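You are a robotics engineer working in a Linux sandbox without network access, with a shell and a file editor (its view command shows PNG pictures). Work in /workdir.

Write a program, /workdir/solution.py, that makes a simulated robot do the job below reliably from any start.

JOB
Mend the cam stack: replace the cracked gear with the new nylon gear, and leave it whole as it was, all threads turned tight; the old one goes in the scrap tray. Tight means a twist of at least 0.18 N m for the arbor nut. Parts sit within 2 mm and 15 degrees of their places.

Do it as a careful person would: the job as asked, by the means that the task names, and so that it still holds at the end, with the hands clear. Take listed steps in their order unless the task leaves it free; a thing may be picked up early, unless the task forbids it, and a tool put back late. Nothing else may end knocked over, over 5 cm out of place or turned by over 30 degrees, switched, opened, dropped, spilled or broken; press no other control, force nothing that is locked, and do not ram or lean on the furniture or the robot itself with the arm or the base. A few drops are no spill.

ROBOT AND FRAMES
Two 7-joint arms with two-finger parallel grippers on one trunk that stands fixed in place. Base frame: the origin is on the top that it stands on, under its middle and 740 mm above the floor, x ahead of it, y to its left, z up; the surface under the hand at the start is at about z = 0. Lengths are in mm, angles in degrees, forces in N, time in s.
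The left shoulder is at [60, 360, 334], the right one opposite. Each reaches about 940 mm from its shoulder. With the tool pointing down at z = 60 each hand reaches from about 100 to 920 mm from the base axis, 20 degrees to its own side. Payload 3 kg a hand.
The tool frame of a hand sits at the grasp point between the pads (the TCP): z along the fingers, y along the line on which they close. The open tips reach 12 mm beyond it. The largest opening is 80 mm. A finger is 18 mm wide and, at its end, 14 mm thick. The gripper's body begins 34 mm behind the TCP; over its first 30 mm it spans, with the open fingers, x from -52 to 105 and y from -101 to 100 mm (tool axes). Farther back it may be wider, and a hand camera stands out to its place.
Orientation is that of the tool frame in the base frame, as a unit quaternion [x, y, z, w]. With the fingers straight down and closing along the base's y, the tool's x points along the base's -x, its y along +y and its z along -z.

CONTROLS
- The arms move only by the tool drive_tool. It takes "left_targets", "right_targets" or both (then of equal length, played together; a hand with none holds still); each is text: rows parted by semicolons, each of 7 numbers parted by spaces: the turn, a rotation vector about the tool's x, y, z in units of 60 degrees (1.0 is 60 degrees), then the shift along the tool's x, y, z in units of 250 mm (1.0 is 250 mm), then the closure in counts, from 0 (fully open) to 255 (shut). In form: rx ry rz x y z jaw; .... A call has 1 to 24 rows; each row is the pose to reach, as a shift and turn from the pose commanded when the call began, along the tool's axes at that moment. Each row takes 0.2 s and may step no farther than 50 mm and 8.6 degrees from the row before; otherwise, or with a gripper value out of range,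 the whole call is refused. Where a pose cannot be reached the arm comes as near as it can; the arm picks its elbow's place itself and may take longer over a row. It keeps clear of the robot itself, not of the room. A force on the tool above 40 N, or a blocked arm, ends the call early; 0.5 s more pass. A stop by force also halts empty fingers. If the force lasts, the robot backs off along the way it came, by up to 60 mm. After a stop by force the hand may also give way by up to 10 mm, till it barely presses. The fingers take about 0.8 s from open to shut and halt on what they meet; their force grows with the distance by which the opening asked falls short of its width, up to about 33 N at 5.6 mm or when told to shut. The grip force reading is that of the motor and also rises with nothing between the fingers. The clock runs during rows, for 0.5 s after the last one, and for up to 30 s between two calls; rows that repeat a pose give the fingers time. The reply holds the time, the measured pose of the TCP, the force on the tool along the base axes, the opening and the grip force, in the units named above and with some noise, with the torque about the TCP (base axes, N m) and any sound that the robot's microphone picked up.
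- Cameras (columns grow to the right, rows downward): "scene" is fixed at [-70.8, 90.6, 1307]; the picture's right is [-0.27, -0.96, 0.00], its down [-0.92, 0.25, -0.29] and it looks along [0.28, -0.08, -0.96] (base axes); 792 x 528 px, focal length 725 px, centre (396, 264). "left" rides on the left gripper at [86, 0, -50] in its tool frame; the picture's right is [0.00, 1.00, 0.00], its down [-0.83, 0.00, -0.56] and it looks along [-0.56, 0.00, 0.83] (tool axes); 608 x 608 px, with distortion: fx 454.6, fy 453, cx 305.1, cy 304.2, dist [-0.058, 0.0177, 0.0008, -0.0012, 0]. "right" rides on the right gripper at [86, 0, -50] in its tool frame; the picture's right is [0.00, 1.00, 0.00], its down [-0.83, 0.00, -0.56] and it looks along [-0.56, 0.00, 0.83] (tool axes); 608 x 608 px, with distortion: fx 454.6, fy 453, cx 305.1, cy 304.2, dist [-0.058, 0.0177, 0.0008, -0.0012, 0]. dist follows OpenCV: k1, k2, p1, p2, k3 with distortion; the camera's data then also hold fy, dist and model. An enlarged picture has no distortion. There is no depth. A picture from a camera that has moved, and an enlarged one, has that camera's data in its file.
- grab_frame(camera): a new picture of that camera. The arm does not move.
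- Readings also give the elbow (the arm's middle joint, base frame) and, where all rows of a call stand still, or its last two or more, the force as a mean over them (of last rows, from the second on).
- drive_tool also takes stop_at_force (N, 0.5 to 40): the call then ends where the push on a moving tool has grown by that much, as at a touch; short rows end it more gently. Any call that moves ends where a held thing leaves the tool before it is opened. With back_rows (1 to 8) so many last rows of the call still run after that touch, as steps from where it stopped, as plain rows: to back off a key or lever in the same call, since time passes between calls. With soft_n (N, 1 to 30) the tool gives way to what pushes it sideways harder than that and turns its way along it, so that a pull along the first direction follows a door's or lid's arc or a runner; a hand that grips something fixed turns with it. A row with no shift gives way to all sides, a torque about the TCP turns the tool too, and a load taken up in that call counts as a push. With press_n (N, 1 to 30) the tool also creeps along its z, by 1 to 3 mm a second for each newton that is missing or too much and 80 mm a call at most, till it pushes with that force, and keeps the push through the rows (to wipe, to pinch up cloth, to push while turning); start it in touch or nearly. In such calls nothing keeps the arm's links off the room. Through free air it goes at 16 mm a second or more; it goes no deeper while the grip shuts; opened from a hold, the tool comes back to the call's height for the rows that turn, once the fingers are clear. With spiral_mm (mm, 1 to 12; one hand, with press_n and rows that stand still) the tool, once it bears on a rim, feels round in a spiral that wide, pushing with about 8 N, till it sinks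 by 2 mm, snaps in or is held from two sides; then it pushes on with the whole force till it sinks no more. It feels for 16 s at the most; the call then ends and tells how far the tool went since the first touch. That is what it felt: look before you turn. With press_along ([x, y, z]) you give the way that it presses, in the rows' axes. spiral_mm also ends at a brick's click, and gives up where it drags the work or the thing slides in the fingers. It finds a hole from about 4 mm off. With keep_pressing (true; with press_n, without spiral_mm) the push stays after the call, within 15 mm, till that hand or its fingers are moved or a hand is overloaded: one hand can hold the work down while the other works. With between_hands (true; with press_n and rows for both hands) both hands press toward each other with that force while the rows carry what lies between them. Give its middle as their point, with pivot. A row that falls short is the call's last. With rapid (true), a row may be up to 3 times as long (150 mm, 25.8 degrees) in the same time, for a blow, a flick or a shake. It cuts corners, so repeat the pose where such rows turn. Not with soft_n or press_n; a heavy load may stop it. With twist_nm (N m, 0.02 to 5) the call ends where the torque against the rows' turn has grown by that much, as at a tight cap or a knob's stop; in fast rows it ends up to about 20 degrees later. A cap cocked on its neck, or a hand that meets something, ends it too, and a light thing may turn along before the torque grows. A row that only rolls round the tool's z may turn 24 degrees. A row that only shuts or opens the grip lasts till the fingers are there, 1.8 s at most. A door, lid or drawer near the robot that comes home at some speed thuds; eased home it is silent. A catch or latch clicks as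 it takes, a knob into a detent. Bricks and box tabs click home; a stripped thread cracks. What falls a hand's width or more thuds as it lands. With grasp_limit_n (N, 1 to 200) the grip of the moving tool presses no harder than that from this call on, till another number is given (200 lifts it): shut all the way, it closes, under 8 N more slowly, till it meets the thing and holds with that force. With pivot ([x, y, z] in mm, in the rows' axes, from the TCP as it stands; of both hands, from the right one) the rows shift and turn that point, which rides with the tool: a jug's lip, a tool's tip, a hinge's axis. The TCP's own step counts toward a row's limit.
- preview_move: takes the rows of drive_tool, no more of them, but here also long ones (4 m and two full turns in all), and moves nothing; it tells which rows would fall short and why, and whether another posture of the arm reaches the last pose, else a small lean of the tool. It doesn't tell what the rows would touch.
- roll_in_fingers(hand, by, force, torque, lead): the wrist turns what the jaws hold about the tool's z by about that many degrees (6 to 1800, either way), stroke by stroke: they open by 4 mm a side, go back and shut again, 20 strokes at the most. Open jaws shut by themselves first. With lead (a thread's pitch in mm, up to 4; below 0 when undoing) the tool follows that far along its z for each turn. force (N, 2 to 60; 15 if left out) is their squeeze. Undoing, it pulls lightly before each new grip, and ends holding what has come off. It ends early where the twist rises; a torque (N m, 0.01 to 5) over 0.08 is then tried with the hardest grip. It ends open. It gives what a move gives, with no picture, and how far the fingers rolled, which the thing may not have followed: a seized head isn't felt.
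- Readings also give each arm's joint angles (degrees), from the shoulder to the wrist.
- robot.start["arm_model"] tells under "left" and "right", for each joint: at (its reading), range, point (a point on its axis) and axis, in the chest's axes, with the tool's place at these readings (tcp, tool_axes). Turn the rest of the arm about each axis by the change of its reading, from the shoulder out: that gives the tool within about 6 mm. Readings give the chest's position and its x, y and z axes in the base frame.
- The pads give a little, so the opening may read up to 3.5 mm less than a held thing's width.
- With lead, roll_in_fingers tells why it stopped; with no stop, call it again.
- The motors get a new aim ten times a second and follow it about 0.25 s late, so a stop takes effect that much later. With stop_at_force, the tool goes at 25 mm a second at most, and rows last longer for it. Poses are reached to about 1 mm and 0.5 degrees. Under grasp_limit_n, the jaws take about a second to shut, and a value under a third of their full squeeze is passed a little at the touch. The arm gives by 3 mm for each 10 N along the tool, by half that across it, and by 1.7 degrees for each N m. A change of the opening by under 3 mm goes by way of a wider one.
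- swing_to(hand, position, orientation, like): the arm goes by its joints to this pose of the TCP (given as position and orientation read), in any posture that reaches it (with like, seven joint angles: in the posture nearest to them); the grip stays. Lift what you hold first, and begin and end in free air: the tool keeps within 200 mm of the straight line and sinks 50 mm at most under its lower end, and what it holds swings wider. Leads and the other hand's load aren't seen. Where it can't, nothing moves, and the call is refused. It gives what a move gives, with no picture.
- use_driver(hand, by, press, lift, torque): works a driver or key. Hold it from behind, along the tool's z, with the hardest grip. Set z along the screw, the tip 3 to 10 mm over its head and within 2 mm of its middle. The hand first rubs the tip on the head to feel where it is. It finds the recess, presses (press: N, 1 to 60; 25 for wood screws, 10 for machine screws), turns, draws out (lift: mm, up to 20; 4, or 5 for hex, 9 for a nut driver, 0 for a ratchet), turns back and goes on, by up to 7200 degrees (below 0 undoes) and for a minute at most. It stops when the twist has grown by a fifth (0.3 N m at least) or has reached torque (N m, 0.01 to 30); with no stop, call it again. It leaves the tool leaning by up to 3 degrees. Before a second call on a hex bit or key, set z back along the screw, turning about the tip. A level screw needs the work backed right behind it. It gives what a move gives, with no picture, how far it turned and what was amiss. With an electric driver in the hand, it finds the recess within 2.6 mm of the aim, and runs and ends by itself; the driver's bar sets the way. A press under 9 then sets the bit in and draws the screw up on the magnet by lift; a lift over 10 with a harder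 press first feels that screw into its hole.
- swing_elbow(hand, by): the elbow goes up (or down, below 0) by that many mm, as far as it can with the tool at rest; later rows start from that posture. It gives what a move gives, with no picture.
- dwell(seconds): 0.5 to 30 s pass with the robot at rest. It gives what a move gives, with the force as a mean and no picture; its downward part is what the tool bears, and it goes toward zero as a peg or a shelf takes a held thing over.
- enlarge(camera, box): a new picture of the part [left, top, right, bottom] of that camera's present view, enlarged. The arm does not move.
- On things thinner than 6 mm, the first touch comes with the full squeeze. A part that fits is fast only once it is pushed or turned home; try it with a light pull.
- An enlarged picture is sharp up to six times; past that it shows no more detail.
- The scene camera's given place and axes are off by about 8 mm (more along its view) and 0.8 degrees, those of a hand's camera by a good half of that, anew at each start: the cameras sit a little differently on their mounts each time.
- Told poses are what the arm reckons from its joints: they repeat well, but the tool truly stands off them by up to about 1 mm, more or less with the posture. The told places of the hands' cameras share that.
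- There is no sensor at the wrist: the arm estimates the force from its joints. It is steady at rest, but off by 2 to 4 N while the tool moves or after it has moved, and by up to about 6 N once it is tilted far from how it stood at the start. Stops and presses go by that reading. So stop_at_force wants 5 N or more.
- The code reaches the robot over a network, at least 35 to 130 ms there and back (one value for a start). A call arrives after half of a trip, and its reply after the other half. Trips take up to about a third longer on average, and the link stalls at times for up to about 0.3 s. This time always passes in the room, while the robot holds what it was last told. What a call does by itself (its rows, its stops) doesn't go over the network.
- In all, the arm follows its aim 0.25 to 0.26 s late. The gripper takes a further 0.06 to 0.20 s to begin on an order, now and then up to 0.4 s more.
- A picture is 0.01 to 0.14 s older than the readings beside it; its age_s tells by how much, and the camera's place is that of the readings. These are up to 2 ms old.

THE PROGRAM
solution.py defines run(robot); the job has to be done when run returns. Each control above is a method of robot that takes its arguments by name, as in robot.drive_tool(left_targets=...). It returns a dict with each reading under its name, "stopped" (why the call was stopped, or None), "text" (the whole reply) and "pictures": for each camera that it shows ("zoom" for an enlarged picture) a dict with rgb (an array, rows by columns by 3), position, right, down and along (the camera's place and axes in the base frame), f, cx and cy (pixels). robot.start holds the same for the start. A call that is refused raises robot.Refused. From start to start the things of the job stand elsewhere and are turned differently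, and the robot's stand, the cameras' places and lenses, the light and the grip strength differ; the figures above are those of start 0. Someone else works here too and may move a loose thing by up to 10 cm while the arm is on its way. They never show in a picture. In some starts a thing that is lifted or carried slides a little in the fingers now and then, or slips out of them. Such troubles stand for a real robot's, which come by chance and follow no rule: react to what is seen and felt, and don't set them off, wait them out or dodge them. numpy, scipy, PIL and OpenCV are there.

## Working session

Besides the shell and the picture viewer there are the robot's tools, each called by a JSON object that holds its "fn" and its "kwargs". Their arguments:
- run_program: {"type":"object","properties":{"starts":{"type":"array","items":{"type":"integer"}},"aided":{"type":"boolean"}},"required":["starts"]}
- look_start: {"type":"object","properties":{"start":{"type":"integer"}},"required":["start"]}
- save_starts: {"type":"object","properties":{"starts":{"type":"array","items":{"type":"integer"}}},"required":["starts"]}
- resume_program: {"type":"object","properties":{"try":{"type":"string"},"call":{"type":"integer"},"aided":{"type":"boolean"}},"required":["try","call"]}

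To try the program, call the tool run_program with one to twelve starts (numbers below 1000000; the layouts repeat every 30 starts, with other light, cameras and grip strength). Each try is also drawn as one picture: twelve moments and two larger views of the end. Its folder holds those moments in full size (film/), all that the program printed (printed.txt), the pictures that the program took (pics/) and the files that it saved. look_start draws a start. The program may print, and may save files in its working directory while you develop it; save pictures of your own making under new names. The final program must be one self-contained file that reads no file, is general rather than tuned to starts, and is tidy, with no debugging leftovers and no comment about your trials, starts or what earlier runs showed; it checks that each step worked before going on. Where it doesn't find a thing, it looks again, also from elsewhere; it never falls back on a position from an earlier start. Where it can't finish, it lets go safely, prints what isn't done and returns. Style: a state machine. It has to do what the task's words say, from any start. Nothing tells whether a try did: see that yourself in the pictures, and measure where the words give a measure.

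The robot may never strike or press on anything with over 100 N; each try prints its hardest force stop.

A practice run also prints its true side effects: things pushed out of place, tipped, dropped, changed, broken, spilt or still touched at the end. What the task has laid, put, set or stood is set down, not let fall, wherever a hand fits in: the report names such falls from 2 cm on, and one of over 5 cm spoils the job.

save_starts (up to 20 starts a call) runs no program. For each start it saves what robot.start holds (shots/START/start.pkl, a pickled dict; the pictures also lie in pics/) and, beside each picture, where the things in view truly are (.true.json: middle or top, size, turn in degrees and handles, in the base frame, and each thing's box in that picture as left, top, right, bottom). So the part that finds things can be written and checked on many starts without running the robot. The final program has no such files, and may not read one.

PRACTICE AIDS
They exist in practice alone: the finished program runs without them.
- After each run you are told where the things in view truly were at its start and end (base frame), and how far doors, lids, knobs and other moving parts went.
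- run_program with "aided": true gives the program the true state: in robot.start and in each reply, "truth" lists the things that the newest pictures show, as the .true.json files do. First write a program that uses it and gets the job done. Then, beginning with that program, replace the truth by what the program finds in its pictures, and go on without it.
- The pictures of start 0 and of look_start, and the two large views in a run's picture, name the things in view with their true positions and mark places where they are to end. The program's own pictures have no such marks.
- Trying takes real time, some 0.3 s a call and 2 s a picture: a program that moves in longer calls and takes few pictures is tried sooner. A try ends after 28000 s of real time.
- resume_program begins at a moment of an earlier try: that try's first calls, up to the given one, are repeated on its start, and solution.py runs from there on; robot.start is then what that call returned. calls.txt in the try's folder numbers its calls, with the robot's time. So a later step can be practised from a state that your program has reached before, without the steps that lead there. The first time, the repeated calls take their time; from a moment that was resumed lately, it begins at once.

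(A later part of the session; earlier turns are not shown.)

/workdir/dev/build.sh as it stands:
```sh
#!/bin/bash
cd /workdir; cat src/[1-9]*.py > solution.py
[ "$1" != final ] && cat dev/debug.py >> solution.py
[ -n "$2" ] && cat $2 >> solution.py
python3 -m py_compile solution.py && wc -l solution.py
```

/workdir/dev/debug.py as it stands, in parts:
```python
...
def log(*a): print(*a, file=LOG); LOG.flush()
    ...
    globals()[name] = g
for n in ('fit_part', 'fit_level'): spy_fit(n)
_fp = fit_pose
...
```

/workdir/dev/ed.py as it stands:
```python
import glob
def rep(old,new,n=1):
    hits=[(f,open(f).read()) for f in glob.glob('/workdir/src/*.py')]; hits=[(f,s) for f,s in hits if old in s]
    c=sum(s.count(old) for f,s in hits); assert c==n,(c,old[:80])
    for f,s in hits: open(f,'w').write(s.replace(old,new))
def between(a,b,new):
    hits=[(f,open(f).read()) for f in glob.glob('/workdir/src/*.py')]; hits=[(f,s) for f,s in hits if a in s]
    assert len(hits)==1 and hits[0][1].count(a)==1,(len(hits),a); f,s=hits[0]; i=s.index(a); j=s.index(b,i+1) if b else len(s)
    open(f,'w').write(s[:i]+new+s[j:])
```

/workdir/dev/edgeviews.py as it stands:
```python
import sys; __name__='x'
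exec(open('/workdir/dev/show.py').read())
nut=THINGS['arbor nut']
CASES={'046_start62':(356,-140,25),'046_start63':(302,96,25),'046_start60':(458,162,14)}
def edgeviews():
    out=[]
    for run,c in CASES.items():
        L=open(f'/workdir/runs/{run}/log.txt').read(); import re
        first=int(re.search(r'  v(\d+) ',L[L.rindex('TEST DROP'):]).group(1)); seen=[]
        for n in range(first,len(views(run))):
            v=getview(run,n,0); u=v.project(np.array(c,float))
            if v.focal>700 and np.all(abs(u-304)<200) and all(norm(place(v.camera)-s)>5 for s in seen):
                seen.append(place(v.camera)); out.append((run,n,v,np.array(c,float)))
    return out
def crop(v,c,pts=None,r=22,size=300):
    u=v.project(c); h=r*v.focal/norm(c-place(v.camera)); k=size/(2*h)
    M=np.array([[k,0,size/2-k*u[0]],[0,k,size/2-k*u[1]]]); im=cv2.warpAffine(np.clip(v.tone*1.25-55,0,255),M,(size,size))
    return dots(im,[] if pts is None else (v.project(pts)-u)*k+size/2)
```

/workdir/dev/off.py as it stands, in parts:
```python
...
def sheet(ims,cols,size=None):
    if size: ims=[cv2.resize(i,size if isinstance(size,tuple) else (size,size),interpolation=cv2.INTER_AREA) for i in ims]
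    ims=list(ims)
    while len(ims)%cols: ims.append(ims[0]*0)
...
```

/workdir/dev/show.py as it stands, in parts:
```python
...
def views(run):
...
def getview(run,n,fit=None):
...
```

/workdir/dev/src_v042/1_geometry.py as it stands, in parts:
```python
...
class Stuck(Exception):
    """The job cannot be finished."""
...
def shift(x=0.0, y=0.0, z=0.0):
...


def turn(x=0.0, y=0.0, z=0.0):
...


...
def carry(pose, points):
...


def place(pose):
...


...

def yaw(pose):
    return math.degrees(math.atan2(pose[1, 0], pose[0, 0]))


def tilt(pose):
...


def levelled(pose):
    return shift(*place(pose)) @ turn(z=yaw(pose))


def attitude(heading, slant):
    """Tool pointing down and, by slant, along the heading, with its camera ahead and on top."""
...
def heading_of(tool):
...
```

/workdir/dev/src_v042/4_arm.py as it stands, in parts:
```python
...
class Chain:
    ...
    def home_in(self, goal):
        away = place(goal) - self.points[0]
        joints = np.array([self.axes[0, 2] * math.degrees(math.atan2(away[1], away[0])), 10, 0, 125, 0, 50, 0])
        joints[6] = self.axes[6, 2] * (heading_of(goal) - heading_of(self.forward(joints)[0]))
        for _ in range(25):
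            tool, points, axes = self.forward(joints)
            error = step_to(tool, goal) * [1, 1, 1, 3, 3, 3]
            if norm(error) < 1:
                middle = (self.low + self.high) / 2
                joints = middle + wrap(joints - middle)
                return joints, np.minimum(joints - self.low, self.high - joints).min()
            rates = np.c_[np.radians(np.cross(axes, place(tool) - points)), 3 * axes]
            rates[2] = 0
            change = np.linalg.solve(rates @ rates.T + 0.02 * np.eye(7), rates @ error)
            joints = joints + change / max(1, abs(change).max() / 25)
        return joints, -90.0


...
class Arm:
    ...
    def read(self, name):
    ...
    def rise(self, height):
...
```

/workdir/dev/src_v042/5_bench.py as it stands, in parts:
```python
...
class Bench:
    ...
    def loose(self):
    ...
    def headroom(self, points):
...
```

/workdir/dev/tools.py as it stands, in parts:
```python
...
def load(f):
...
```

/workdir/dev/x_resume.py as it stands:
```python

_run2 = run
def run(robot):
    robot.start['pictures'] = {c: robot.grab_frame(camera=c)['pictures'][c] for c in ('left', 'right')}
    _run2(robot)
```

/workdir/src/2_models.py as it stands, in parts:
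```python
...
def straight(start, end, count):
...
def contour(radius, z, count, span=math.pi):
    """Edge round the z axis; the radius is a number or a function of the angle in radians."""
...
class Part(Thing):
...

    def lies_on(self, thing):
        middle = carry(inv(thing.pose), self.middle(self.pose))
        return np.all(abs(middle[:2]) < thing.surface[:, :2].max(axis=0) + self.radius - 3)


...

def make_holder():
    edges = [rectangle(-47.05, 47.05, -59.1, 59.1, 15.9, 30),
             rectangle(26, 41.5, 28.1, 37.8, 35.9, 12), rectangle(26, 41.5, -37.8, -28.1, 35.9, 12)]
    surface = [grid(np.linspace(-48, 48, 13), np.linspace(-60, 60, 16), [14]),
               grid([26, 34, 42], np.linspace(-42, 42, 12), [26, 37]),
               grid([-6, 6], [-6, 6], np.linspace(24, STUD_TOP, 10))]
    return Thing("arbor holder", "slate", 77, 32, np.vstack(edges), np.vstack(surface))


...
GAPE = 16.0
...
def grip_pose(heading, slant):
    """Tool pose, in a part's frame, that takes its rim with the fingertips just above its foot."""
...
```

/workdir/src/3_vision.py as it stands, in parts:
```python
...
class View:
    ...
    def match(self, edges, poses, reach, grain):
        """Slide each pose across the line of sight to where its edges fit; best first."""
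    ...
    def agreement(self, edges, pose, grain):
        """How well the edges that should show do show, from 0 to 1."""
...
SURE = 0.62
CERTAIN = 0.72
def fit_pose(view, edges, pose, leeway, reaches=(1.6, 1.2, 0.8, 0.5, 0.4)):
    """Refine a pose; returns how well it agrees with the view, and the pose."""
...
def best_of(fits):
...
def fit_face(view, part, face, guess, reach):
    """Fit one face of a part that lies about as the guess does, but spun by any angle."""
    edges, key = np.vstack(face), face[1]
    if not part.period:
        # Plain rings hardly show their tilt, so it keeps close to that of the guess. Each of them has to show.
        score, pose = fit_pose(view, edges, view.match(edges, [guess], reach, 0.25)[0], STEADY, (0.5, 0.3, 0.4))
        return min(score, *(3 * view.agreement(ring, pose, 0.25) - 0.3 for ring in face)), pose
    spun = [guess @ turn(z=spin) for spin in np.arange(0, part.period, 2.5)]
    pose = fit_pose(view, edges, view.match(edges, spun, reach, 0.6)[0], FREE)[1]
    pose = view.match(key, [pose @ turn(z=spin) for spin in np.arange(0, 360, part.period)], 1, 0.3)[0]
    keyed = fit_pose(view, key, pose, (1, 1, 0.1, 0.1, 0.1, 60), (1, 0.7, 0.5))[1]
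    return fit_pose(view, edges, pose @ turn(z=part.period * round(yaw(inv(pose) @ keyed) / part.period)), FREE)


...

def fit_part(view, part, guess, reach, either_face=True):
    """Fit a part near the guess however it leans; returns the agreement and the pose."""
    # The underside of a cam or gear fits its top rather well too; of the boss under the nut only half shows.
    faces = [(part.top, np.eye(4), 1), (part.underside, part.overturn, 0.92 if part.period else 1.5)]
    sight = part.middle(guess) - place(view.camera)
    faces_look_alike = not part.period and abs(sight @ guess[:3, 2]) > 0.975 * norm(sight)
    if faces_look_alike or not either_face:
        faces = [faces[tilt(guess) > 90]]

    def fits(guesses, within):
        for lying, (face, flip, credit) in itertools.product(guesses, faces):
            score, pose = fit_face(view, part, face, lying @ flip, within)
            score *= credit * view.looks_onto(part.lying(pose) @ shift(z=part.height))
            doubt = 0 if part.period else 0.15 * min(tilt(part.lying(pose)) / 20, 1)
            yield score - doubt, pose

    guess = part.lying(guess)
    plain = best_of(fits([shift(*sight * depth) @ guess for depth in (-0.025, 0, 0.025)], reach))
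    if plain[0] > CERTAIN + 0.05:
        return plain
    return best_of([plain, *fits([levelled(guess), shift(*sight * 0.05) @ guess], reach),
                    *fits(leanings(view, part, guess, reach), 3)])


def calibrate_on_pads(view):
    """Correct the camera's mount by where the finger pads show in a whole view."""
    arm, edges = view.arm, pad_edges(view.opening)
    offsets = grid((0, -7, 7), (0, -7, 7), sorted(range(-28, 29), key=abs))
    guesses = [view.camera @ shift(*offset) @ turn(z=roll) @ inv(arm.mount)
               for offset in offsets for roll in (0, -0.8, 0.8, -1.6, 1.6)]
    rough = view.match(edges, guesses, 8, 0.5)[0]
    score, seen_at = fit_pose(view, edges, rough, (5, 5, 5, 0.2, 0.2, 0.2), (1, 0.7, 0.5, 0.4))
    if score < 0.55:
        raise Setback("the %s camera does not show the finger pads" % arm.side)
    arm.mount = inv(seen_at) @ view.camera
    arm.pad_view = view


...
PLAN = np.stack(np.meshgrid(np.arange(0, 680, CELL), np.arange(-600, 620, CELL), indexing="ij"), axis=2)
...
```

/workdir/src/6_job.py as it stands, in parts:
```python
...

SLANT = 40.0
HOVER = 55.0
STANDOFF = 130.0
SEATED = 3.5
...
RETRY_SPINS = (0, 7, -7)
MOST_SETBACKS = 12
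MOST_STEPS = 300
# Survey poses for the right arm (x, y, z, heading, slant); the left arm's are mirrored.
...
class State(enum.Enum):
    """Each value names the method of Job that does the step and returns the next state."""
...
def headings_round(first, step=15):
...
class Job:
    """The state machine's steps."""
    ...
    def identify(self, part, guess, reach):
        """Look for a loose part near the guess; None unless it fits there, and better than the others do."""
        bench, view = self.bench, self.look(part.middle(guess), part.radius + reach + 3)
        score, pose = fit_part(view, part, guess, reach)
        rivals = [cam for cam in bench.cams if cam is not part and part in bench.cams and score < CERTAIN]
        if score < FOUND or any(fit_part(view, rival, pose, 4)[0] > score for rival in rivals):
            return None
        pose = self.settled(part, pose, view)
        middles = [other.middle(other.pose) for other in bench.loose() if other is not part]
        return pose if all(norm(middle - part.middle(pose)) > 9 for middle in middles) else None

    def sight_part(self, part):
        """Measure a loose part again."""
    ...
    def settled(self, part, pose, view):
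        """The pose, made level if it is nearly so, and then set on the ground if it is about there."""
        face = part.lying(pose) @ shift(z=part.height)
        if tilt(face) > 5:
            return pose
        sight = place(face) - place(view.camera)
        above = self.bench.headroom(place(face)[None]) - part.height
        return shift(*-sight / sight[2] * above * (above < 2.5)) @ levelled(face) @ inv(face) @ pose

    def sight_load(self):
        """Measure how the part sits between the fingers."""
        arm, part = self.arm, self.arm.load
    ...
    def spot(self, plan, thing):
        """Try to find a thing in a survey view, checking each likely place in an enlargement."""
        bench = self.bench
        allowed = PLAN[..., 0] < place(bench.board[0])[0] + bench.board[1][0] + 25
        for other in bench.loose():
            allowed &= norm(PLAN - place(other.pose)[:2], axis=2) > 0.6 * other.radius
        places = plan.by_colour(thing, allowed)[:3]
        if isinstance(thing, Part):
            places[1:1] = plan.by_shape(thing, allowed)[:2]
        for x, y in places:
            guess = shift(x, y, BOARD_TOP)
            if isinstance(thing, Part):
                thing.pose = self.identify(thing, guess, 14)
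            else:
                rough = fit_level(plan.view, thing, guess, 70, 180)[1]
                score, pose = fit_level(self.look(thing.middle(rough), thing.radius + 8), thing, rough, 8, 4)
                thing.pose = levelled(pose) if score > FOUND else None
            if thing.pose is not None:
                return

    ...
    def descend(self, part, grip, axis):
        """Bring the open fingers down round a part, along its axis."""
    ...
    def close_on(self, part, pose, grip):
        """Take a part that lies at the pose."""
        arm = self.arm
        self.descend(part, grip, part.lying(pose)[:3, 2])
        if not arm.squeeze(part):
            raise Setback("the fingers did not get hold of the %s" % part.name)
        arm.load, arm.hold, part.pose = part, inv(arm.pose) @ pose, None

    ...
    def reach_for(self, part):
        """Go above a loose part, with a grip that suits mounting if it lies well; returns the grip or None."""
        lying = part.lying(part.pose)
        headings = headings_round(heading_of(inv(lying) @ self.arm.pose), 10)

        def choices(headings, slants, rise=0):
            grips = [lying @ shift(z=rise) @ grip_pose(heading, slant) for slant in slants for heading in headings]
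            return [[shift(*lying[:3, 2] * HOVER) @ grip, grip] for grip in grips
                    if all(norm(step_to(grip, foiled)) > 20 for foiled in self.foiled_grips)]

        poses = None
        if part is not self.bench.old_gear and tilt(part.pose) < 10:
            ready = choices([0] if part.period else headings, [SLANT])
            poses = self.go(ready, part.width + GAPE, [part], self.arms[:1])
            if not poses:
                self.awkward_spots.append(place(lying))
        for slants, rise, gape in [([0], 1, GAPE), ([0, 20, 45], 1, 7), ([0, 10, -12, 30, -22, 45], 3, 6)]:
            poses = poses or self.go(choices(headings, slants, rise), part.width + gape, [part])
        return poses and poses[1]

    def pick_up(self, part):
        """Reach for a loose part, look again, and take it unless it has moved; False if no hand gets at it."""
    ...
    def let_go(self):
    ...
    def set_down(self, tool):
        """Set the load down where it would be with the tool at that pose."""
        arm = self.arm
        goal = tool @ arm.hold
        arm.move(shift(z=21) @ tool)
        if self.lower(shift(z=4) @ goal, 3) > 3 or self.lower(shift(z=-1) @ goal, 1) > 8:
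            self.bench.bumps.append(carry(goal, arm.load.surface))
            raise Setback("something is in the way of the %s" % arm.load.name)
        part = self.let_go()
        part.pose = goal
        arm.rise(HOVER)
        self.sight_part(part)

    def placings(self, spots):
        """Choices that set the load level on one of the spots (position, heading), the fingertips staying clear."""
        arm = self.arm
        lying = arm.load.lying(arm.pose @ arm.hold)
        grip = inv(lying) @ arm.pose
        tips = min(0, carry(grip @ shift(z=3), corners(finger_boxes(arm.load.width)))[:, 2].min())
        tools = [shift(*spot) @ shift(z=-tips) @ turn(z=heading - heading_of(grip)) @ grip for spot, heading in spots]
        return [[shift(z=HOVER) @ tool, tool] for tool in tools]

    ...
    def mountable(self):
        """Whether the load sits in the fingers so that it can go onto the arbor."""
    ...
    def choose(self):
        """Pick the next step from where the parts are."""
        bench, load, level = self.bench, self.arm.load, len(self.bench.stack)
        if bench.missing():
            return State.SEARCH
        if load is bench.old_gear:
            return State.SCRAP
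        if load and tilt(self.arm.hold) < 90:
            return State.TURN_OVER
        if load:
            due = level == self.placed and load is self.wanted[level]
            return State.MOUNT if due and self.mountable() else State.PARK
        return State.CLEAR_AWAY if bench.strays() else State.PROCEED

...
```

View /tmp/m.png

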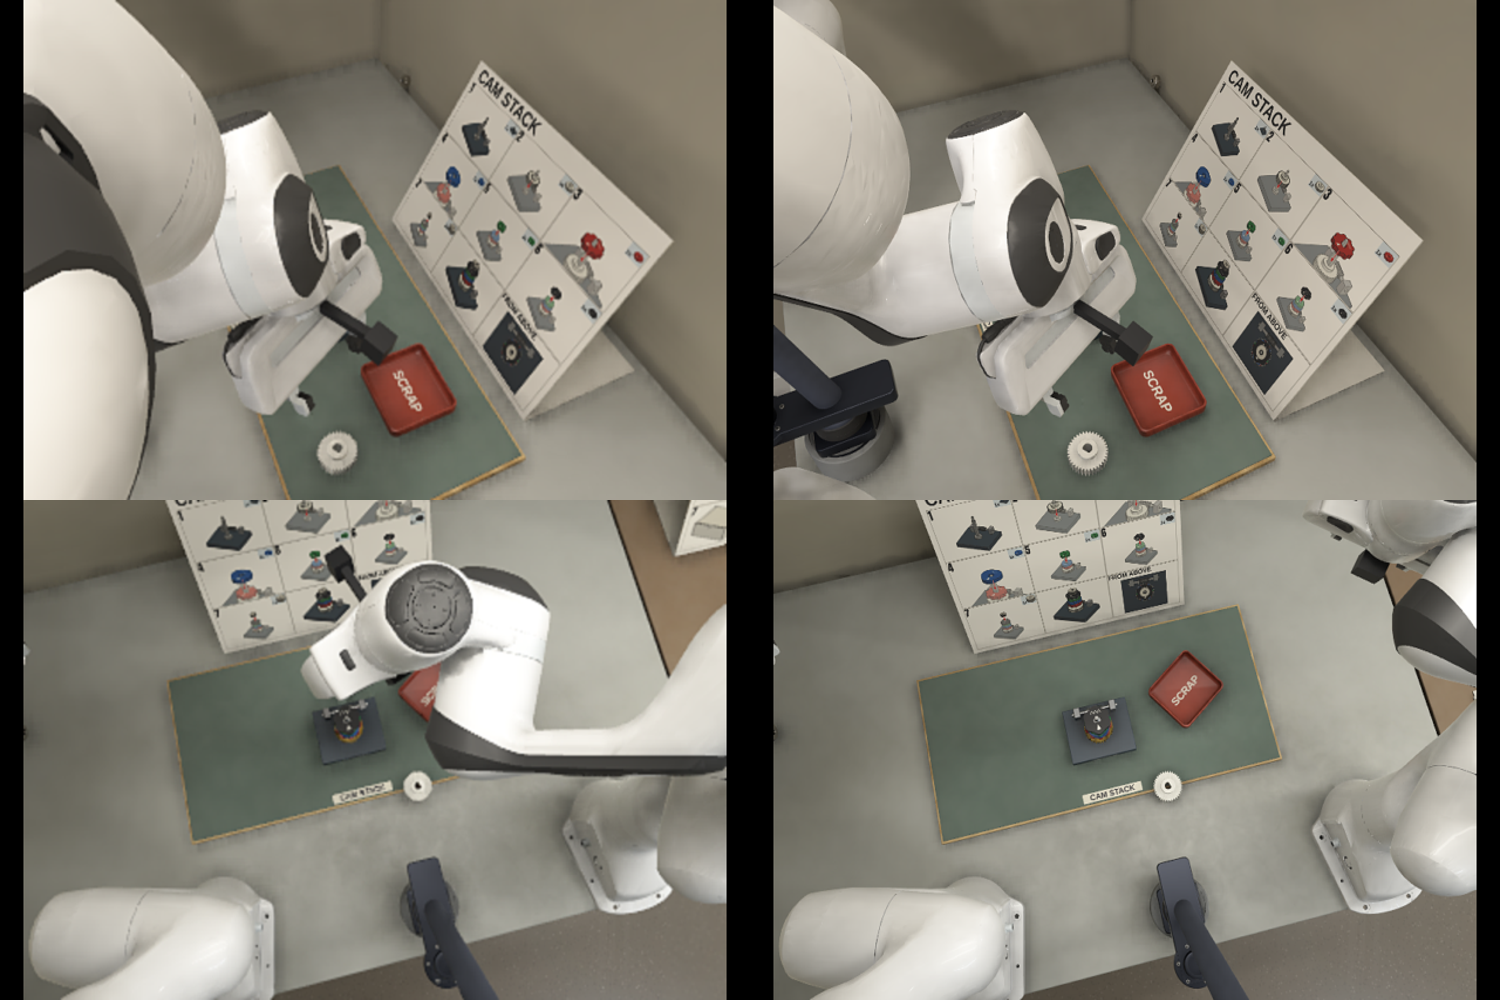

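```bash
cd /workdir && python3 - <<'E'
exec(open('/workdir/dev/ed.py').read())
# models
rep('''    def lies_on(self, thing):
''','''    def stance(self, pose):
        """The frame under the part as it rests: on a face, or on edge with its top toward x."""
        if not on_edge(pose):
            return self.lying(pose)
        return shift(*self.middle(pose)) @ shift(z=-self.radius) @ turn(z=bearing(pose[:3, 2]))

    def lies_on(self, thing):
''')
rep('''def yaw(pose):
    return math.degrees(math.atan2(pose[1, 0], pose[0, 0]))
''','''def bearing(vector):
    return math.degrees(math.atan2(vector[1], vector[0]))


def yaw(pose):
    return bearing(pose[:3, 0])
''')
rep('self.axes[0, 2] * math.degrees(math.atan2(away[1], away[0]))','self.axes[0, 2] * bearing(away)')
rep('''def levelled(pose):
''','''def on_edge(pose):
    return abs(tilt(pose) - 90) < 32


def levelled(pose):
''')
rep('''def make_holder():
''','''def nut_flank(eye):
    """Outline of the nut as it is seen from a point on its +x side."""
    elevation = eye[2] / norm(eye)
    edges = [contour(13.6, 14.7, 36, span=1.5), contour(13.7, 3.2, 30, span=1.5),
             *(straight((0, y, 3), (0, y, 15), 10) for y in (-13.8, 13.8))]
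    if elevation < 0.55:
        edges.append(contour(10, 0, 20, span=1.2))
    if abs(elevation) > 0.25:
        edges.append(contour(4.6, 15 * (elevation > 0), 24))
    return np.vstack(edges)


KNURL = np.vstack([straight(foot, foot + [0, 0, 10], 4) for foot in contour(13.8, 4, 20, span=1.1)[:, 0]])


def make_holder():
''')
# vision
rep('3 * view.agreement(ring, pose, 0.25) - 0.3','5 * view.agreement(ring, pose, 0.25) - 0.95')
rep('''def calibrate_on_pads(view):
''','''def fit_nut_on_edge(view, nut, guess, reach):
    """Fit the nut standing on its knurl near the guess; returns the agreement and the pose."""
    middle, eye = nut.middle(guess), place(view.camera)
    fits = []
    for heading in range(0, 360, 10):
        axle = shift(*middle) @ turn(z=heading) @ turn(y=90)
        facing = axle @ turn(z=bearing(carry(inv(axle), eye))) @ shift(z=-nut.height / 2)
        outline = nut_flank(carry(inv(facing), eye))
        guesses = [shift(*(middle - eye) * depth) @ facing for depth in (-0.04, 0, 0.04)]
        rough = view.match(np.vstack([outline, KNURL]), guesses, reach, 0.6)[0]
        score, pose = fit_pose(view, outline, rough, (9, 9, 9, 0.02, 0.02, 9), (1.2, 0.8, 0.5, 0.5))
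        fits.append((1.2 * score * min(view.agreement(KNURL, pose, 0.3) / 0.4, 1), pose))
    return best_of(fits)


def calibrate_on_pads(view):
''')
# job
rep('''        score, pose = fit_part(view, part, guess, reach)
        rivals''','''        score, pose = fit_part(view, part, guess, reach)
        if part is bench.nut and score < SURE:
            score, pose = best_of([(score, pose), fit_nut_on_edge(view, part, guess, reach)])
        rivals''')
rep('''        middles = [other.middle(other.pose) for other in bench.loose() if other is not part]
        return pose if all(norm(middle - part.middle(pose)) > 9 for middle in middles) else None
''','''        middle = part.middle(pose)
        sight = (middle - place(view.camera)) / norm(middle - place(view.camera))
        offsets = [other.middle(other.pose) - middle for other in bench.loose() if other is not part]
        distinct = all(norm(offset if score > CERTAIN else np.cross(offset, sight)) > 11 for offset in offsets)
        return pose if distinct else None
''')
rep('''        face = part.lying(pose) @ shift(z=part.height)
        if tilt(face) > 5:
            return pose
        sight = place(face) - place(view.camera)
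        above = self.bench.headroom(place(face)[None]) - part.height
        return shift(*-sight / sight[2] * above * (above < 2.5)) @ levelled(face) @ inv(face) @ pose
''','''        face = part.lying(pose) @ shift(z=part.height)
        sight = place(face) - place(view.camera)
        if on_edge(pose):
            return shift(*-sight / sight[2] * self.bench.headroom(place(part.stance(pose))[None])) @ pose
        if tilt(face) > 5:
            return pose
        above = self.bench.headroom(place(face)[None]) - part.height
        return shift(*-sight / sight[2] * above * (above < 2.5)) @ levelled(face) @ inv(face) @ pose
''')
rep('''        allowed = PLAN[..., 0] < place(bench.board[0])[0] + bench.board[1][0] + 25
''','''        board, half = bench.board
        offset = PLAN - place(board)[:2]
        allowed = (offset[..., 0] < half[0] + 25) & (abs(offset[..., 1]) < half[1] + 150)
''')
rep('self.descend(part, grip, part.lying(pose)[:3, 2])','self.descend(part, grip, part.stance(pose)[:3, 2])')
rep('''        lying = part.lying(part.pose)
        headings = headings_round(heading_of(inv(lying) @ self.arm.pose), 10)

        def choices(headings, slants, rise=0):
            grips = [lying @ shift(z=rise) @ grip_pose(heading, slant) for slant in slants for heading in headings]
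            return [[shift(*lying[:3, 2] * HOVER) @ grip, grip] for grip in grips
''','''        stance = part.stance(part.pose)
        headings = headings_round(heading_of(inv(stance) @ self.arm.pose), 10)

        def choices(headings, slants, rise=0):
            grips = [stance @ shift(z=rise) @ grip_pose(heading, slant) for slant in slants for heading in headings]
            return [[shift(*stance[:3, 2] * HOVER) @ grip, grip] for grip in grips
''')
rep('''        poses = None
        if part is not self.bench.old_gear and tilt(part.pose) < 10:
''','''        poses, ways = None, LOOSE_GRIPS
        if on_edge(part.pose):
            headings, ways = (0, 180, 12, -12, 168, -168), EDGE_GRIPS
        elif part is not self.bench.old_gear and tilt(part.pose) < 10:
''')
rep('self.awkward_spots.append(place(lying))','self.awkward_spots.append(place(stance))')
rep('''in [([0], 1, GAPE), ([0, 20, 45], 1, 7), ([0, 10, -12, 30, -22, 45], 3, 6)]:''','in ways:')
rep('''MOST_SETBACKS = 12
''','''# Grips on a loose part, from roomy to tight: slants, added height, and how much wider the jaws open.
LOOSE_GRIPS = [([0], 1, GAPE), ([0, 20, 45], 1, 7), ([0, 10, -12, 30, -22, 45], 3, 6)]
EDGE_GRIPS = [([-10, 0], 4, GAPE), ([0, -10, -20, 10], 7, 9)]
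STEEPEST = 47.0
MOST_SETBACKS = 12
''')
rep('''        part = self.let_go()
        part.pose = goal
        arm.rise(HOVER)
        self.sight_part(part)
''','''        part = self.let_go()
        part.pose = None if on_edge(arm.hold) else goal
        arm.rise(HOVER)
        if part.pose is not None:
            self.sight_part(part)
''')
rep('''"""Set the load down where it would be with the tool at that pose."""''','''"""Set the load down with the tool at that pose; one that settles from its edge is to be found anew."""''')
rep('''        """Choices that set the load level on one of the spots (position, heading), the fingertips staying clear."""
        arm = self.arm
        lying = arm.load.lying(arm.pose @ arm.hold)
        grip = inv(lying) @ arm.pose
        tips''','''        """Choices that set the load on one of the spots (position, heading), the fingertips staying clear.

        The load comes down level, or rim first if the hand cannot lean far enough for that.
        """
        arm, slanted = self.arm, attitude(0, SLANT)
        grip = inv(arm.load.lying(slanted @ arm.hold)) @ slanted
        rim = turn(z=heading_of(grip)) @ shift(x=arm.load.radius)
        grip = rim @ turn(y=max(0, 180 - tilt(grip) - STEEPEST)) @ inv(rim) @ grip
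        tips''')
rep('''        if load and tilt(self.arm.hold) < 90:
''','''        if load and tilt(self.arm.hold) < 90 and not on_edge(self.arm.hold):
''')
E
cat > /tmp/e.py <<'E'
exec(open('/workdir/dev/edgeviews.py').read())
if 'neg' in sys.argv:
    import re; N=[]
    for run in ['046_start%d'%k for k in (61,64,65,66,67)]+['045_start28','037_start73']:
        for n,d in list(enumerate(views(run)))[:90]:
            for k,f in enumerate(d['fits']):
                if f[0]=='fit_part' and 'nut' in f[1]:
                    v=getview(run,n,k); s,p=fit_nut_on_edge(v,nut,*f[2][:2]); 
                    s2=fit_part(v,nut,*f[2],**f[3])[0] if 0.4<f[4][0] else 0
                    N.append((round(float(s),2),round(float(f[4][0]),2),round(float(s2),2),round(tilt(f[4][1])),run,n))
    print(len(N),*sorted(N,key=lambda t:-t[0])[:6],sep='\n'); print([t for t in N if t[1]>0.48 and t[2]<0.6])
else:
    for r,n,v,c in edgeviews():
        t=time.time(); s,p=fit_nut_on_edge(v,nut,shift(*c+[5,-4,-12]),14); print(r[-2:],n,'%.2f'%s,nut.middle(p),p[:3,2],'%.1fs'%(time.time()-t),'%.2f'%fit_part(v,nut,shift(*c+[5,-4,-12]),14)[0])
E
python3 /tmp/e.py; python3 /tmp/e.py neg; for s in 62 63 60; do awk '/TEST DROP/{n=NR} {l[NR]=$0} END{for(i=n;i<=n+8;i++) print l[i]}' runs/046_start$s/log.txt | grep "== search" | awk '{print $5}' | while read t; do grep " $t s" runs/046_start$s/calls.txt; done; done
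```

```text
62 29 0.54 [ 353.89 -139.99   20.68] [0. 1. 0.] 0.5s 0.32
62 33 0.57 [ 355.55 -138.3    21.51] [0.01 1.   0.  ] 0.5s 0.39
62 45 0.76 [ 354.69 -143.19   20.51] [-0.08  1.   -0.  ] 0.5s 0.32
62 60 0.52 [ 358.38 -146.9     8.  ] [ 0.  1. -0.] 0.5s 0.34
62 61 0.66 [ 355.23 -138.47   21.38] [-0.  1.  0.] 0.4s 0.28
62 128 0.65 [ 354.8  -139.73   23.53] [-0.  1.  0.] 0.4s 0.34
62 134 0.53 [ 353.99 -138.47   22.26] [-0.01  1.    0.  ] 0.5s 0.14
62 268 0.66 [ 355.33 -139.82   25.13] [-0.  1.  0.] 0.4s 0.33
63 87 0.51 [297.13 111.1    6.11] [0.08 1.   0.  ] 0.5s 0.22
63 94 0.64 [301.48  96.11  22.82] [0.03 1.   0.  ] 0.5s 0.35
63 100 0.79 [302.26  98.43  31.93] [-0.03  1.   -0.  ] 0.5s 0.20
63 106 0.67 [301.11  94.09  21.2 ] [-0.04  1.   -0.  ] 0.4s -0.12
63 113 0.52 [302.31  97.61  18.01] [0.01 1.   0.  ] 0.5s 0.21
63 120 0.49 [302.58  96.56  24.38] [ 0.02  1.   -0.  ] 0.5s 0.27
60 28 0.47 [457.52 161.77  12.  ] [-0.93 -0.38  0.  ] 0.4s 0.48
60 33 0.51 [456.29 161.84  14.84] [-0.93 -0.37 -0.  ] 0.5s 0.30
60 39 0.41 [453.25 159.18  20.19] [-0.94 -0.35 -0.  ] 0.5s 0.14
60 82 0.74 [455.78 163.47   8.99] [-0.93 -0.37  0.  ] 0.4s 0.28
60 140 0.68 [456.08 163.22  10.45] [-0.93 -0.37  0.  ] 0.4s 0.29
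295
(0.4, 0.41, 0.41, 135, '046_start66', 39)
(0.34, 0.34, 0.0, 0, '046_start66', 29)
(0.34, 0.3, 0.0, 137, '046_start67', 50)
(0.32, 0.21, 0.0, 0, '046_start65', 81)
(0.32, 0.32, 0.0, 130, '046_start67', 17)
(0.31, 0.43, 0.39, 156, '046_start66', 33)
[(0.12, 0.52, 0.43, 180, '046_start61', 42), (0.11, 0.51, 0.48, 180, '046_start61', 50), (0.06, 0.59, 0.59, 0, '046_start64', 38), (0.07, 0.58, 0.58, 0, '046_start64', 51), (0.12, 0.51, 0.51, 163, '046_start65', 44), (0.1, 0.51, 0.51, 0, '046_start66', 45)]
128 379.6 s drive_tool
378 759.0 s drive_tool
68 294.6 s drive_tool
```

```bash
cd /workdir && python3 - <<'E'
exec(open('/workdir/dev/ed.py').read())
rep('''    for heading in range(0, 360, 10):
        axle = shift(*middle) @ turn(z=heading) @ turn(y=90)
''','''    for heading, depth in itertools.product(range(0, 360, 10), (-0.04, 0, 0.04)):
        axle = shift(*middle + (middle - eye) * depth) @ turn(z=heading) @ turn(y=90)
''')
rep('''        guesses = [shift(*(middle - eye) * depth) @ facing for depth in (-0.04, 0, 0.04)]
        rough = view.match(np.vstack([outline, KNURL]), guesses, reach, 0.6)[0]
''','''        rough = view.match(np.vstack([outline, KNURL]), [facing], reach, 0.6)[0]
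''')
rep('1.2 * score * min(view.agreement(KNURL, pose, 0.3) / 0.4, 1)','1.25 * score * min(view.agreement(KNURL, pose, 0.3) / 0.4, 1)')
rep('''# Grips on a loose part, from roomy to tight: slants, added height, and how much wider the jaws open.
LOOSE_GRIPS = [([0], 1, GAPE), ([0, 20, 45], 1, 7), ([0, 10, -12, 30, -22, 45], 3, 6)]
EDGE_GRIPS = [([-10, 0], 4, GAPE), ([0, -10, -20, 10], 7, 9)]
STEEPEST = 47.0
''','')
rep('SLANT = 40.0\n','SLANT = 40.0\nSTEEPEST = 47.0\n')
rep('''        poses, ways = None, LOOSE_GRIPS
        if on_edge(part.pose):
            headings, ways = (0, 180, 12, -12, 168, -168), EDGE_GRIPS
''','''        # Ways to grip, from roomy to tight: slants, added height, and how much wider the jaws open.
        ways = [([0], 1, GAPE), ([0, 20, 45], 1, 7), ([0, 10, -12, 30, -22, 45], 3, 6)]
        poses = None
        if on_edge(part.pose):
            headings = (0, 180, 12, -12, 168, -168)
            ways = [([0], part.radius - 10, GAPE), ([0, -10, -20, 10], part.radius - 7, 9)]
''')
E
python3 /tmp/e.py;  python3 /tmp/e.py neg | head -7
cat dev/x_resume.py > dev/x_nutres2.py; cat >> dev/x_nutres2.py <<'E'
_ji = Job.__init__
def ji(s, robot):
    _ji(s, robot); s.bench.stack.pop()
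Job.__init__ = ji
def fetch(s):
    log('== fetch')
    if not s.pick_up(s.bench.nut): raise Stuck('no hand gets at the nut')
    return State.END if s.arm.load and s.mountable() else State.CHOOSE
Job.fetch = fetch
Job.proceed = lambda s: State.FETCH
Job.give_up = lambda s: State.END
MOST_SETBACKS = 4
E
dev/build.sh debug dev/x_nutres2.py
```

```text
62 29 0.61 [ 354.94 -140.89   26.6 ] [ 0.  1. -0.] 1.2s 0.32
62 33 0.64 [ 354.89 -138.51   22.17] [-0.  1.  0.] 1.1s 0.39
62 45 0.68 [ 355.91 -141.56   23.62] [-0.11  0.99 -0.  ] 1.2s 0.32
62 60 0.69 [ 353.07 -139.01   28.98] [ 0.08  1.   -0.  ] 1.2s 0.34
62 61 0.76 [ 355.27 -138.94   22.89] [-0.01  1.    0.  ] 1.2s 0.28
62 128 0.66 [ 354.16 -140.08   16.78] [-0.  1.  0.] 1.2s 0.34
62 134 0.60 [ 356.1  -144.83   32.87] [0.01 1.   0.  ] 1.2s 0.14
62 268 0.71 [ 355.42 -139.92   25.67] [-0.01  1.   -0.  ] 1.1s 0.33
63 87 0.59 [305.79  90.5   32.79] [0.01 1.   0.  ] 1.2s 0.22
63 94 0.66 [301.48  96.11  22.82] [0.03 1.   0.  ] 1.2s 0.35
63 100 0.82 [302.26  98.43  31.93] [-0.03  1.   -0.  ] 1.3s 0.20
63 106 0.70 [300.28  97.39  29.08] [ 0.06  1.   -0.  ] 1.2s -0.12
63 113 0.58 [302.13  96.37  23.25] [0.02 1.   0.  ] 1.2s 0.21
63 120 0.52 [304.31  92.39  30.55] [ 0.02  1.   -0.  ] 1.3s 0.27
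60 28 0.56 [455.38 163.64  22.28] [-0.92 -0.38  0.  ] 1.2s 0.48
60 33 0.53 [456.29 161.84  14.83] [-0.93 -0.37 -0.  ] 1.2s 0.30
60 39 0.45 [457.1  162.77  12.64] [-0.88 -0.48  0.  ] 1.3s 0.14
60 82 0.79 [455.73 163.49   8.76] [-0.93 -0.38  0.  ] 1.2s 0.28
60 140 0.67 [455.8  163.32   9.51] [-0.93 -0.37  0.  ] 1.3s 0.29
295
(0.54, 1.15, 1.14, 180, '045_start28', 18)
(0.42, 0.41, 0.41, 135, '046_start66', 39)
(0.37, 0.43, 0.39, 156, '046_start66', 33)
(0.35, 0.3, 0.0, 137, '046_start67', 50)
(0.34, 0.21, 0.0, 0, '046_start65', 81)
(0.34, 0.43, 0.43, 127, '046_start67', 43)
1922 solution.py
```

{"fn": "resume_program", "kwargs": {"try": "046_start62", "call": 128}}

```text
start 62: the program ran to its end; ended at 639 s after 146 calls; force stops 0; side effects: cams nut is still touched; picture: runs/047_start62/film.png
truly, at the start (base frame, mm): nylon gear middle [202.0, -228.0, 20.0], turned 45.0 degrees; pattern cam middle [320.0, -30.0, 56.0], turned -90.0 degrees; pattern cam middle [320.0, -30.0, 67.0], turned -90.0 degrees; pattern cam middle [320.0, -30.0, 78.0], turned -90.0 degrees; pattern cam middle [320.0, -30.0, 89.0], turned -90.0 degrees; arbor nut middle [320.0, -30.0, 102.0], turned -90.0 degrees; cracked gear middle [320.0, -30.0, 42.0], turned -90.0 degrees; cams scrap top [395.0, -205.0, 15.0], turned -90.0 degrees; cam stack leaflet middle [615.0, -30.0, 133.0], turned -90.0 degrees; cam arbor holder middle [320.0, -30.0, 59.0], turned -90.0 degrees; cam stack job board middle [345.0, -30.0, 6.0], turned -90.0 degrees; scrap tray middle [395.0, -205.0, 20.0], turned -90.0 degrees
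truly, at the end (base frame, mm): nylon gear middle [202.0, -228.0, 20.0], turned 45.0 degrees; pattern cam middle [320.0, -30.0, 57.0], turned -90.0 degrees; pattern cam middle [320.0, -30.0, 68.0], turned -90.0 degrees; pattern cam middle [320.0, -30.0, 79.0], turned -90.0 degrees; pattern cam middle [320.0, -30.0, 90.0], turned -90.0 degrees; arbor nut middle [395.0, -303.0, 53.0], turned 167.0 degrees; cracked gear middle [320.0, -30.0, 42.0], turned -90.0 degrees; cams scrap top [395.0, -205.0, 15.0], turned -90.0 degrees; scrap tray middle [395.0, -205.0, 20.0], turned -90.0 degrees; cam stack job board middle [345.0, -30.0, 6.0], turned -90.0 degrees; cam arbor holder middle [320.0, -30.0, 59.0], turned -90.0 degrees; cam stack leaflet middle [615.0, -30.0, 133.0], turned -90.0 degrees
cpu 74
```

{"fn": "resume_program", "kwargs": {"try": "046_start63", "call": 378}}

```text
start 63: the program ran to its end; ended at 884 s after 80 calls; force stops 0; side effects: cams nut is still touched; cams nut was dropped, not set down; picture: runs/048_start63/film.png
truly, at the start (base frame, mm): nylon gear middle [171.0, -96.0, 20.0], turned 121.0 degrees; pattern cam middle [270.0, 20.0, 56.0], turned -90.0 degrees; pattern cam middle [270.0, 20.0, 67.0], turned -90.0 degrees; pattern cam middle [270.0, 20.0, 89.0], turned -90.0 degrees; arbor nut middle [270.0, 20.0, 102.0], turned -90.0 degrees; cracked gear middle [270.0, 20.0, 42.0], turned -90.0 degrees; cams scrap top [345.0, -155.0, 15.0], turned -90.0 degrees; cam stack leaflet middle [565.0, 20.0, 133.0], turned -90.0 degrees; scrap tray middle [345.0, -155.0, 20.0], turned -90.0 degrees; cam stack job board middle [295.0, 20.0, 6.0], turned -90.0 degrees; cam arbor holder middle [270.0, 20.0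, 59.0], turned -90.0 degrees
truly, at the end (base frame, mm): pattern cam middle [270.0, 20.0, 57.0], turned -90.0 degrees; pattern cam middle [270.0, 20.0, 68.0], turned -90.0 degrees; pattern cam middle [270.0, 20.0, 90.0], turned -90.0 degrees; arbor nut middle [397.0, 294.0, 53.0], turned -156.0 degrees; cracked gear middle [270.0, 20.0, 42.0], turned -90.0 degrees; cams scrap top [345.0, -155.0, 15.0], turned -90.0 degrees; cam stack job board middle [295.0, 20.0, 6.0], turned -90.0 degrees; cam arbor holder middle [270.0, 20.0, 59.0], turned -90.0 degrees; cam stack leaflet middle [565.0, 20.0, 133.0], turned -90.0 degrees
cpu 59
```

```bash
cd /workdir && for r in 047_start62 048_start63; do echo "-- $r"; grep -nE "^==|^!!|grip |fit_part arbor nut (0\.[5-9]|1\.)|'stop'" runs/$r/log.txt | cut -c1-125 | head -42; done; python3 - <<'E'
from PIL import Image
import numpy as np,glob
f=sorted(glob.glob('/workdir/runs/048_start63/film/*.png'))
ims=[np.array(Image.open(x).convert('RGB').resize((400,267))) for x in f]
Image.fromarray(np.vstack([np.hstack(ims[i:i+4]) for i in (0,4,8)])).save('/tmp/m.png')
E
```

```text
-- 047_start62
1:== start None t 379.6
17:== clear_away None t 401.0
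21:== clear_away None t 407.4
24:== clear_away None t 411.6
27:== clear_away None t 415.7
30:== clear_away None t 419.8
33:== clear_away None t 424.0
37:    drive r t433.1 {'stop': 8} [355.2, -137.2, 31.4] h-88.4 s0.3 F [-1.4, 0.1, -0.5] Tz 0.33 w 42.9 q [52, 17, -8, 158, 24
38:    drive r t434.1 {'stop': 8} [355.2, -137.0, 28.7] h-88.3 s0.3 F [-1.5, -0.1, -0.4] Tz 0.27 w 42.9 q [51, 18, -8, 158, 2
40:    drive r t437.4 {'stop': 9} [355.2, -137.1, 63.8] h-88.2 s0.3 F [-0.7, 0.1, -1.3] Tz -0.03 w 27.1 q [59, 10, -18, 160, 
42:  grip False [3.71 0.27 7.28] h-169.1 s90.0 roll 0.0
43:== park arbor nut t 437.4
47:    drive r t473.6 {'stop': 7} [392.9, -299.3, 32.2] h104.8 s47.1 F [-0.5, 1.0, -0.6] Tz 0.4 w 27.1 q [40, 30, -43, 147, 7
48:    drive r t475.2 {'stop': 7} [392.9, -299.4, 27.5] h104.8 s47.1 F [0.7, 2.0, -2.4] Tz 0.48 w 27.1 q [39, 31, -42, 147, 7
51:== search None t 477.9
60:  v22 fit_part arbor nut 1.13 (393.1 -305.4 26.1 y-0.0 t180.0) 0.2s
64:  v23 fit_part arbor nut 1.08 (394.7 -303.9 25.4 y-0.0 t180.0) 0.1s
65:== fetch
67:  v24 fit_part arbor nut 0.92 (394.6 -304.3 25.7 y-0.0 t180.0) 0.2s
69:    drive r t510.4 {'stop': 8} [394.6, -304.0, 28.3] h-150.1 s0.2 F [-0.3, 0.0, -1.2] Tz 0.31 w 43.6 q [12, 15, 0, 164, 12
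70:    drive r t511.4 {'stop': 8} [394.4, -304.0, 25.6] h-150.1 s0.2 F [-0.4, -1.3, -1.4] Tz 0.33 w 43.6 q [12, 16, 0, 164, 1
72:    drive r t514.6 {'stop': 9} [394.3, -304.3, 60.4] h-150.0 s0.2 F [-1.5, -1.0, -0.3] Tz -0.04 w 26.7 q [18, 7, -6, 166, 
73:  v25 fit_part arbor nut 1.12 (394.3 -304.3 60.8 y0.1 t179.9) 0.1s
74:  grip True [-0.   -0.04  0.45] h-0.0 s179.8 roll -0.1
75:== turn_over arbor nut t 514.6
87:    drive l t550.3 {'stop': 12} [420.1, 3.4, 300.3] h-90.4 s89.8 F [0.4, 0.7, 2.0] Tz -0.08 w 42.9 q [25, -2, 0, 149, 111,
98:  v27 fit_part arbor nut 0.72 (440.4 169.9 356.0 y0.1 t0.5) 0.7s
99:  grip True [ 0.04  0.13 13.81] h-0.0 s0.4 roll -0.2
100:== park arbor nut t 574.5
107:    drive l t606.1 {'stop': 7} [394.9, -304.9, 29.8] h105.0 s0.4 F [0.3, -0.5, 0.8] Tz -0.08 w 26.7 q [55, 60, 11, 72, -1
108:    drive l t607.6 {'stop': 7} [395.1, -305.1, 25.9] h105.0 s0.4 F [-0.6, -1.1, -0.3] Tz -0.07 w 26.7 q [55, 60, 11, 71, 
111:  v28 fit_part arbor nut 0.88 (395.1 -305.0 10.8 y105.0 t0.0) 0.1s
112:== fetch
122:  v29 fit_part arbor nut 0.84 (395.2 -303.6 10.2 y105.0 t0.0) 0.1s
124:    drive r t634.2 {'stop': 8} [395.4, -304.1, 30.7] h104.8 s39.8 F [-0.3, 1.8, -1.3] Tz 0.55 w 43.6 q [-5, 19, 2, 151, 6
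125:    drive r t635.2 {'stop': 8} [395.8, -304.3, 27.4] h104.8 s39.8 F [-0.8, 0.6, -1.8] Tz 0.48 w 43.6 q [-5, 20, 2, 150, 6
127:    drive r t638.5 {'stop': 9} [395.6, -304.1, 62.1] h105.0 s40.0 F [-0.6, 0.3, -1.9] Tz 0.17 w 26.7 q [-5, 12, 1, 153, 5
128:  v30 fit_part arbor nut 0.75 (395.4 -303.4 45.3 y105.0 t0.0) 0.8s
129:  grip True [-0.74 -0.02 16.79] h0.0 s40.1 roll 0.1
-- 048_start63
1:== start None t 759.0
22:== fetch
24:  v17 fit_part arbor nut 0.50 (302.1 87.0 23.9 y-1.5 t90.0) 0.7s
26:    drive r t802.8 {'stop': 8} [302.9, 95.7, 31.3] h81.2 s0.2 F [0.2, 0.1, 0.8] Tz -0.02 w 43.0 q [56, 28, 5, 132, -7, 19,
27:    drive r t803.8 {'stop': 8} [303.0, 95.7, 28.8] h81.2 s0.3 F [-0.5, 0.7, -0.6] Tz 0.0 w 43.0 q [56, 29, 5, 132, -7, 19,
29:    drive r t807.1 {'stop': 9} [302.8, 95.7, 63.6] h81.2 s0.3 F [-0.9, -1.3, -1.4] Tz -0.04 w 28.1 q [54, 24, 7, 134, -7, 
31:  grip False [ 3.6  -0.86  7.78] h166.5 s90.3 roll -12.1
32:== park arbor nut t 807.1
35:    drive r t831.0 {'stop': 7} [403.2, 295.7, 36.2] h15.0 s46.9 F [0.5, 1.5, 0.5] Tz -0.04 w 27.9 q [76, 53, -15, 90, -82,
36:    drive r t832.5 {'stop': 7} [403.0, 295.4, 30.9] h14.9 s46.8 F [-0.5, 0.7, 0.5] Tz -0.05 w 27.9 q [76, 54, -15, 90, -82
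39:== search None t 835.3
54:  v28 fit_part arbor nut 0.58 (397.4 295.6 9.0 y-0.0 t0.0) 0.6s
56:  v29 fit_part arbor nut 0.65 (398.7 295.9 17.5 y-0.0 t0.0) 0.6s
57:== fetch
59:  v30 fit_part arbor nut 0.60 (396.6 294.3 10.3 y-0.0 t0.0) 0.7s
60:== fetch
63:  v31 fit_part arbor nut 0.66 (396.6 294.4 10.1 y-0.0 t0.0) 0.7s
65:    drive r t880.0 {'stop': 8} [396.4, 294.4, 30.4] h19.7 s39.8 F [1.1, 1.1, -0.3] Tz -0.06 w 42.9 q [73, 53, -11, 91, -67
66:    drive r t880.9 {'stop': 8} [396.2, 294.4, 28.0] h19.7 s39.8 F [0.3, 1.7, -0.4] Tz -0.09 w 42.9 q [73, 53, -11, 90, -67
68:    drive r t884.3 {'stop': 9} [395.8, 294.0, 62.5] h19.7 s39.8 F [1.0, 0.9, 0.8] Tz -0.11 w 27.2 q [72, 48, -10, 93, -65,
69:  v32 fit_part arbor nut 0.79 (396.5 294.1 45.8 y0.0 t0.1) 0.1s
70:  grip True [-0.7   0.13 16.75] h-0.0 s39.8 roll 0.0
```

View /tmp/m.png

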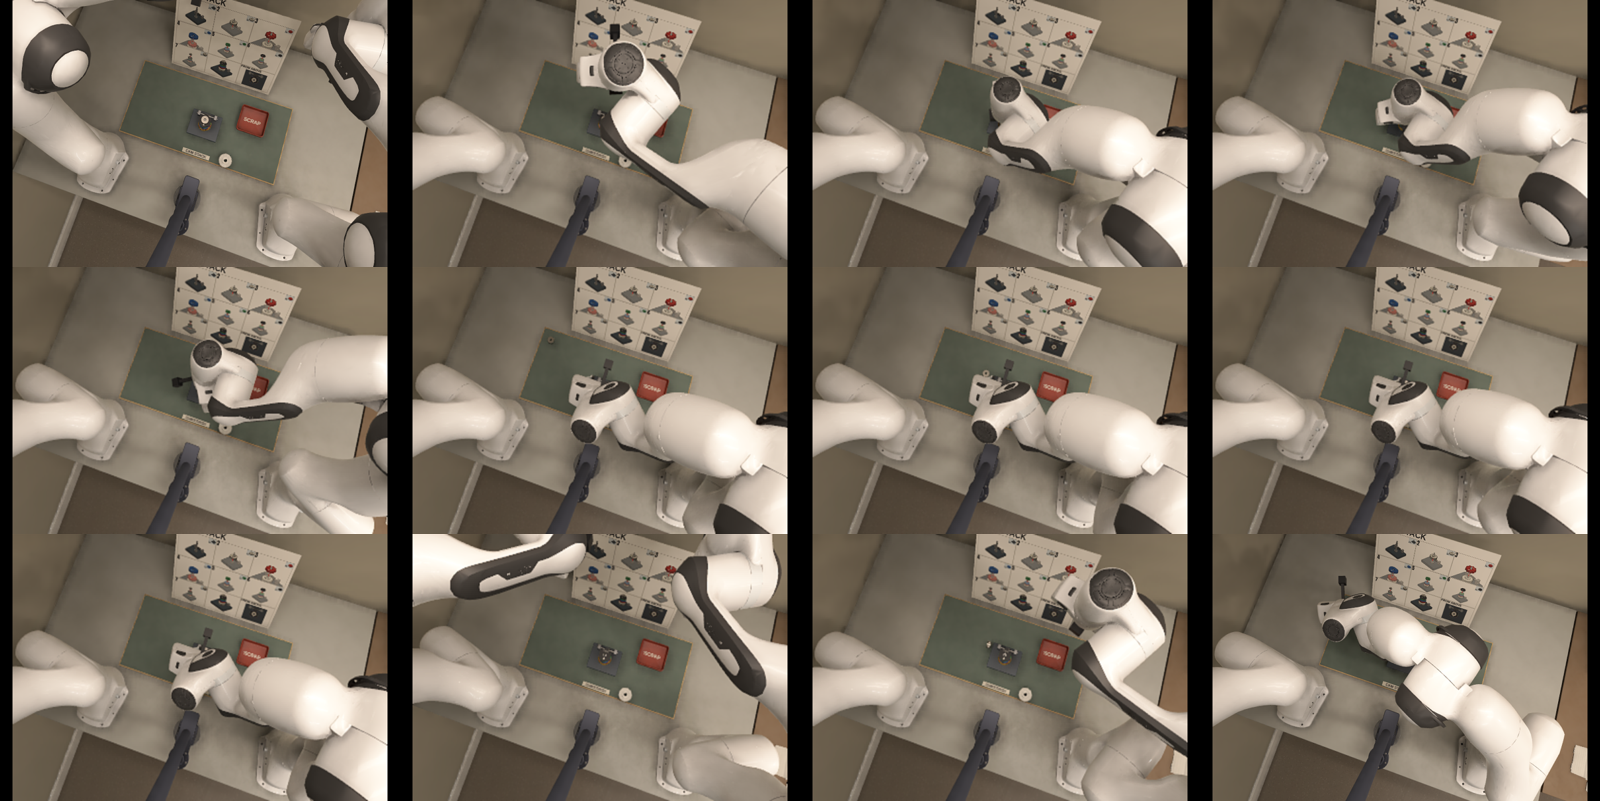

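```bash
cd /workdir && sed -i "s/for n in ('fit_part', 'fit_level'): spy_fit(n)/for n in ('fit_part', 'fit_level', 'fit_nut_on_edge'): spy_fit(n)/" dev/debug.py && cat > /tmp/e2.py <<'E'
exec(open('/workdir/dev/edgeviews.py').read())
ims=[]
for run,ns,c in (('047_start62',range(8,17),(356,-140,25)),('048_start63',[17],(302,96,25))):
  for n in ns:
    v=getview(run,n,0)
    if v.fits and 'nut' in v.fits[0][1] and v.fits[0][2][1]==12:
        g=v.fits[0][2][0]; s,p=fit_nut_on_edge(v,nut,g,12); print(n,'%.2f'%s,nut.middle(g),round(bearing(g[:3,2])),'->',nut.middle(p),round(bearing(p[:3,2])),round(v.agreement(KNURL,p,.3),2))
        ims.append(crop(v,np.array(c,float),carry(p,nut_flank(carry(inv(p),place(v.camera)))[:,0])))
sheet(ims,4)
E
python3 /tmp/e2.py
```

```text
12 0.55 [ 355.22 -140.24   25.  ] 90 -> [ 355.45 -138.06   26.18] -90 0.5
13 0.57 [ 355.29 -137.04   25.  ] -90 -> [ 355.32 -136.49   21.21] 90 0.44
14 0.61 [ 355.26 -139.63   25.  ] 90 -> [ 355.44 -138.14   25.82] -90 0.48
15 0.56 [ 355.33 -137.43   25.  ] -90 -> [ 355.54 -136.81   21.72] 90 0.47
16 0.60 [ 355.47 -139.56   25.  ] 90 -> [ 355.41 -137.64   25.69] -90 0.5
17 0.86 [302.01  97.64  25.  ] 88 -> [303.1   96.54  26.21] 93 0.61
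```

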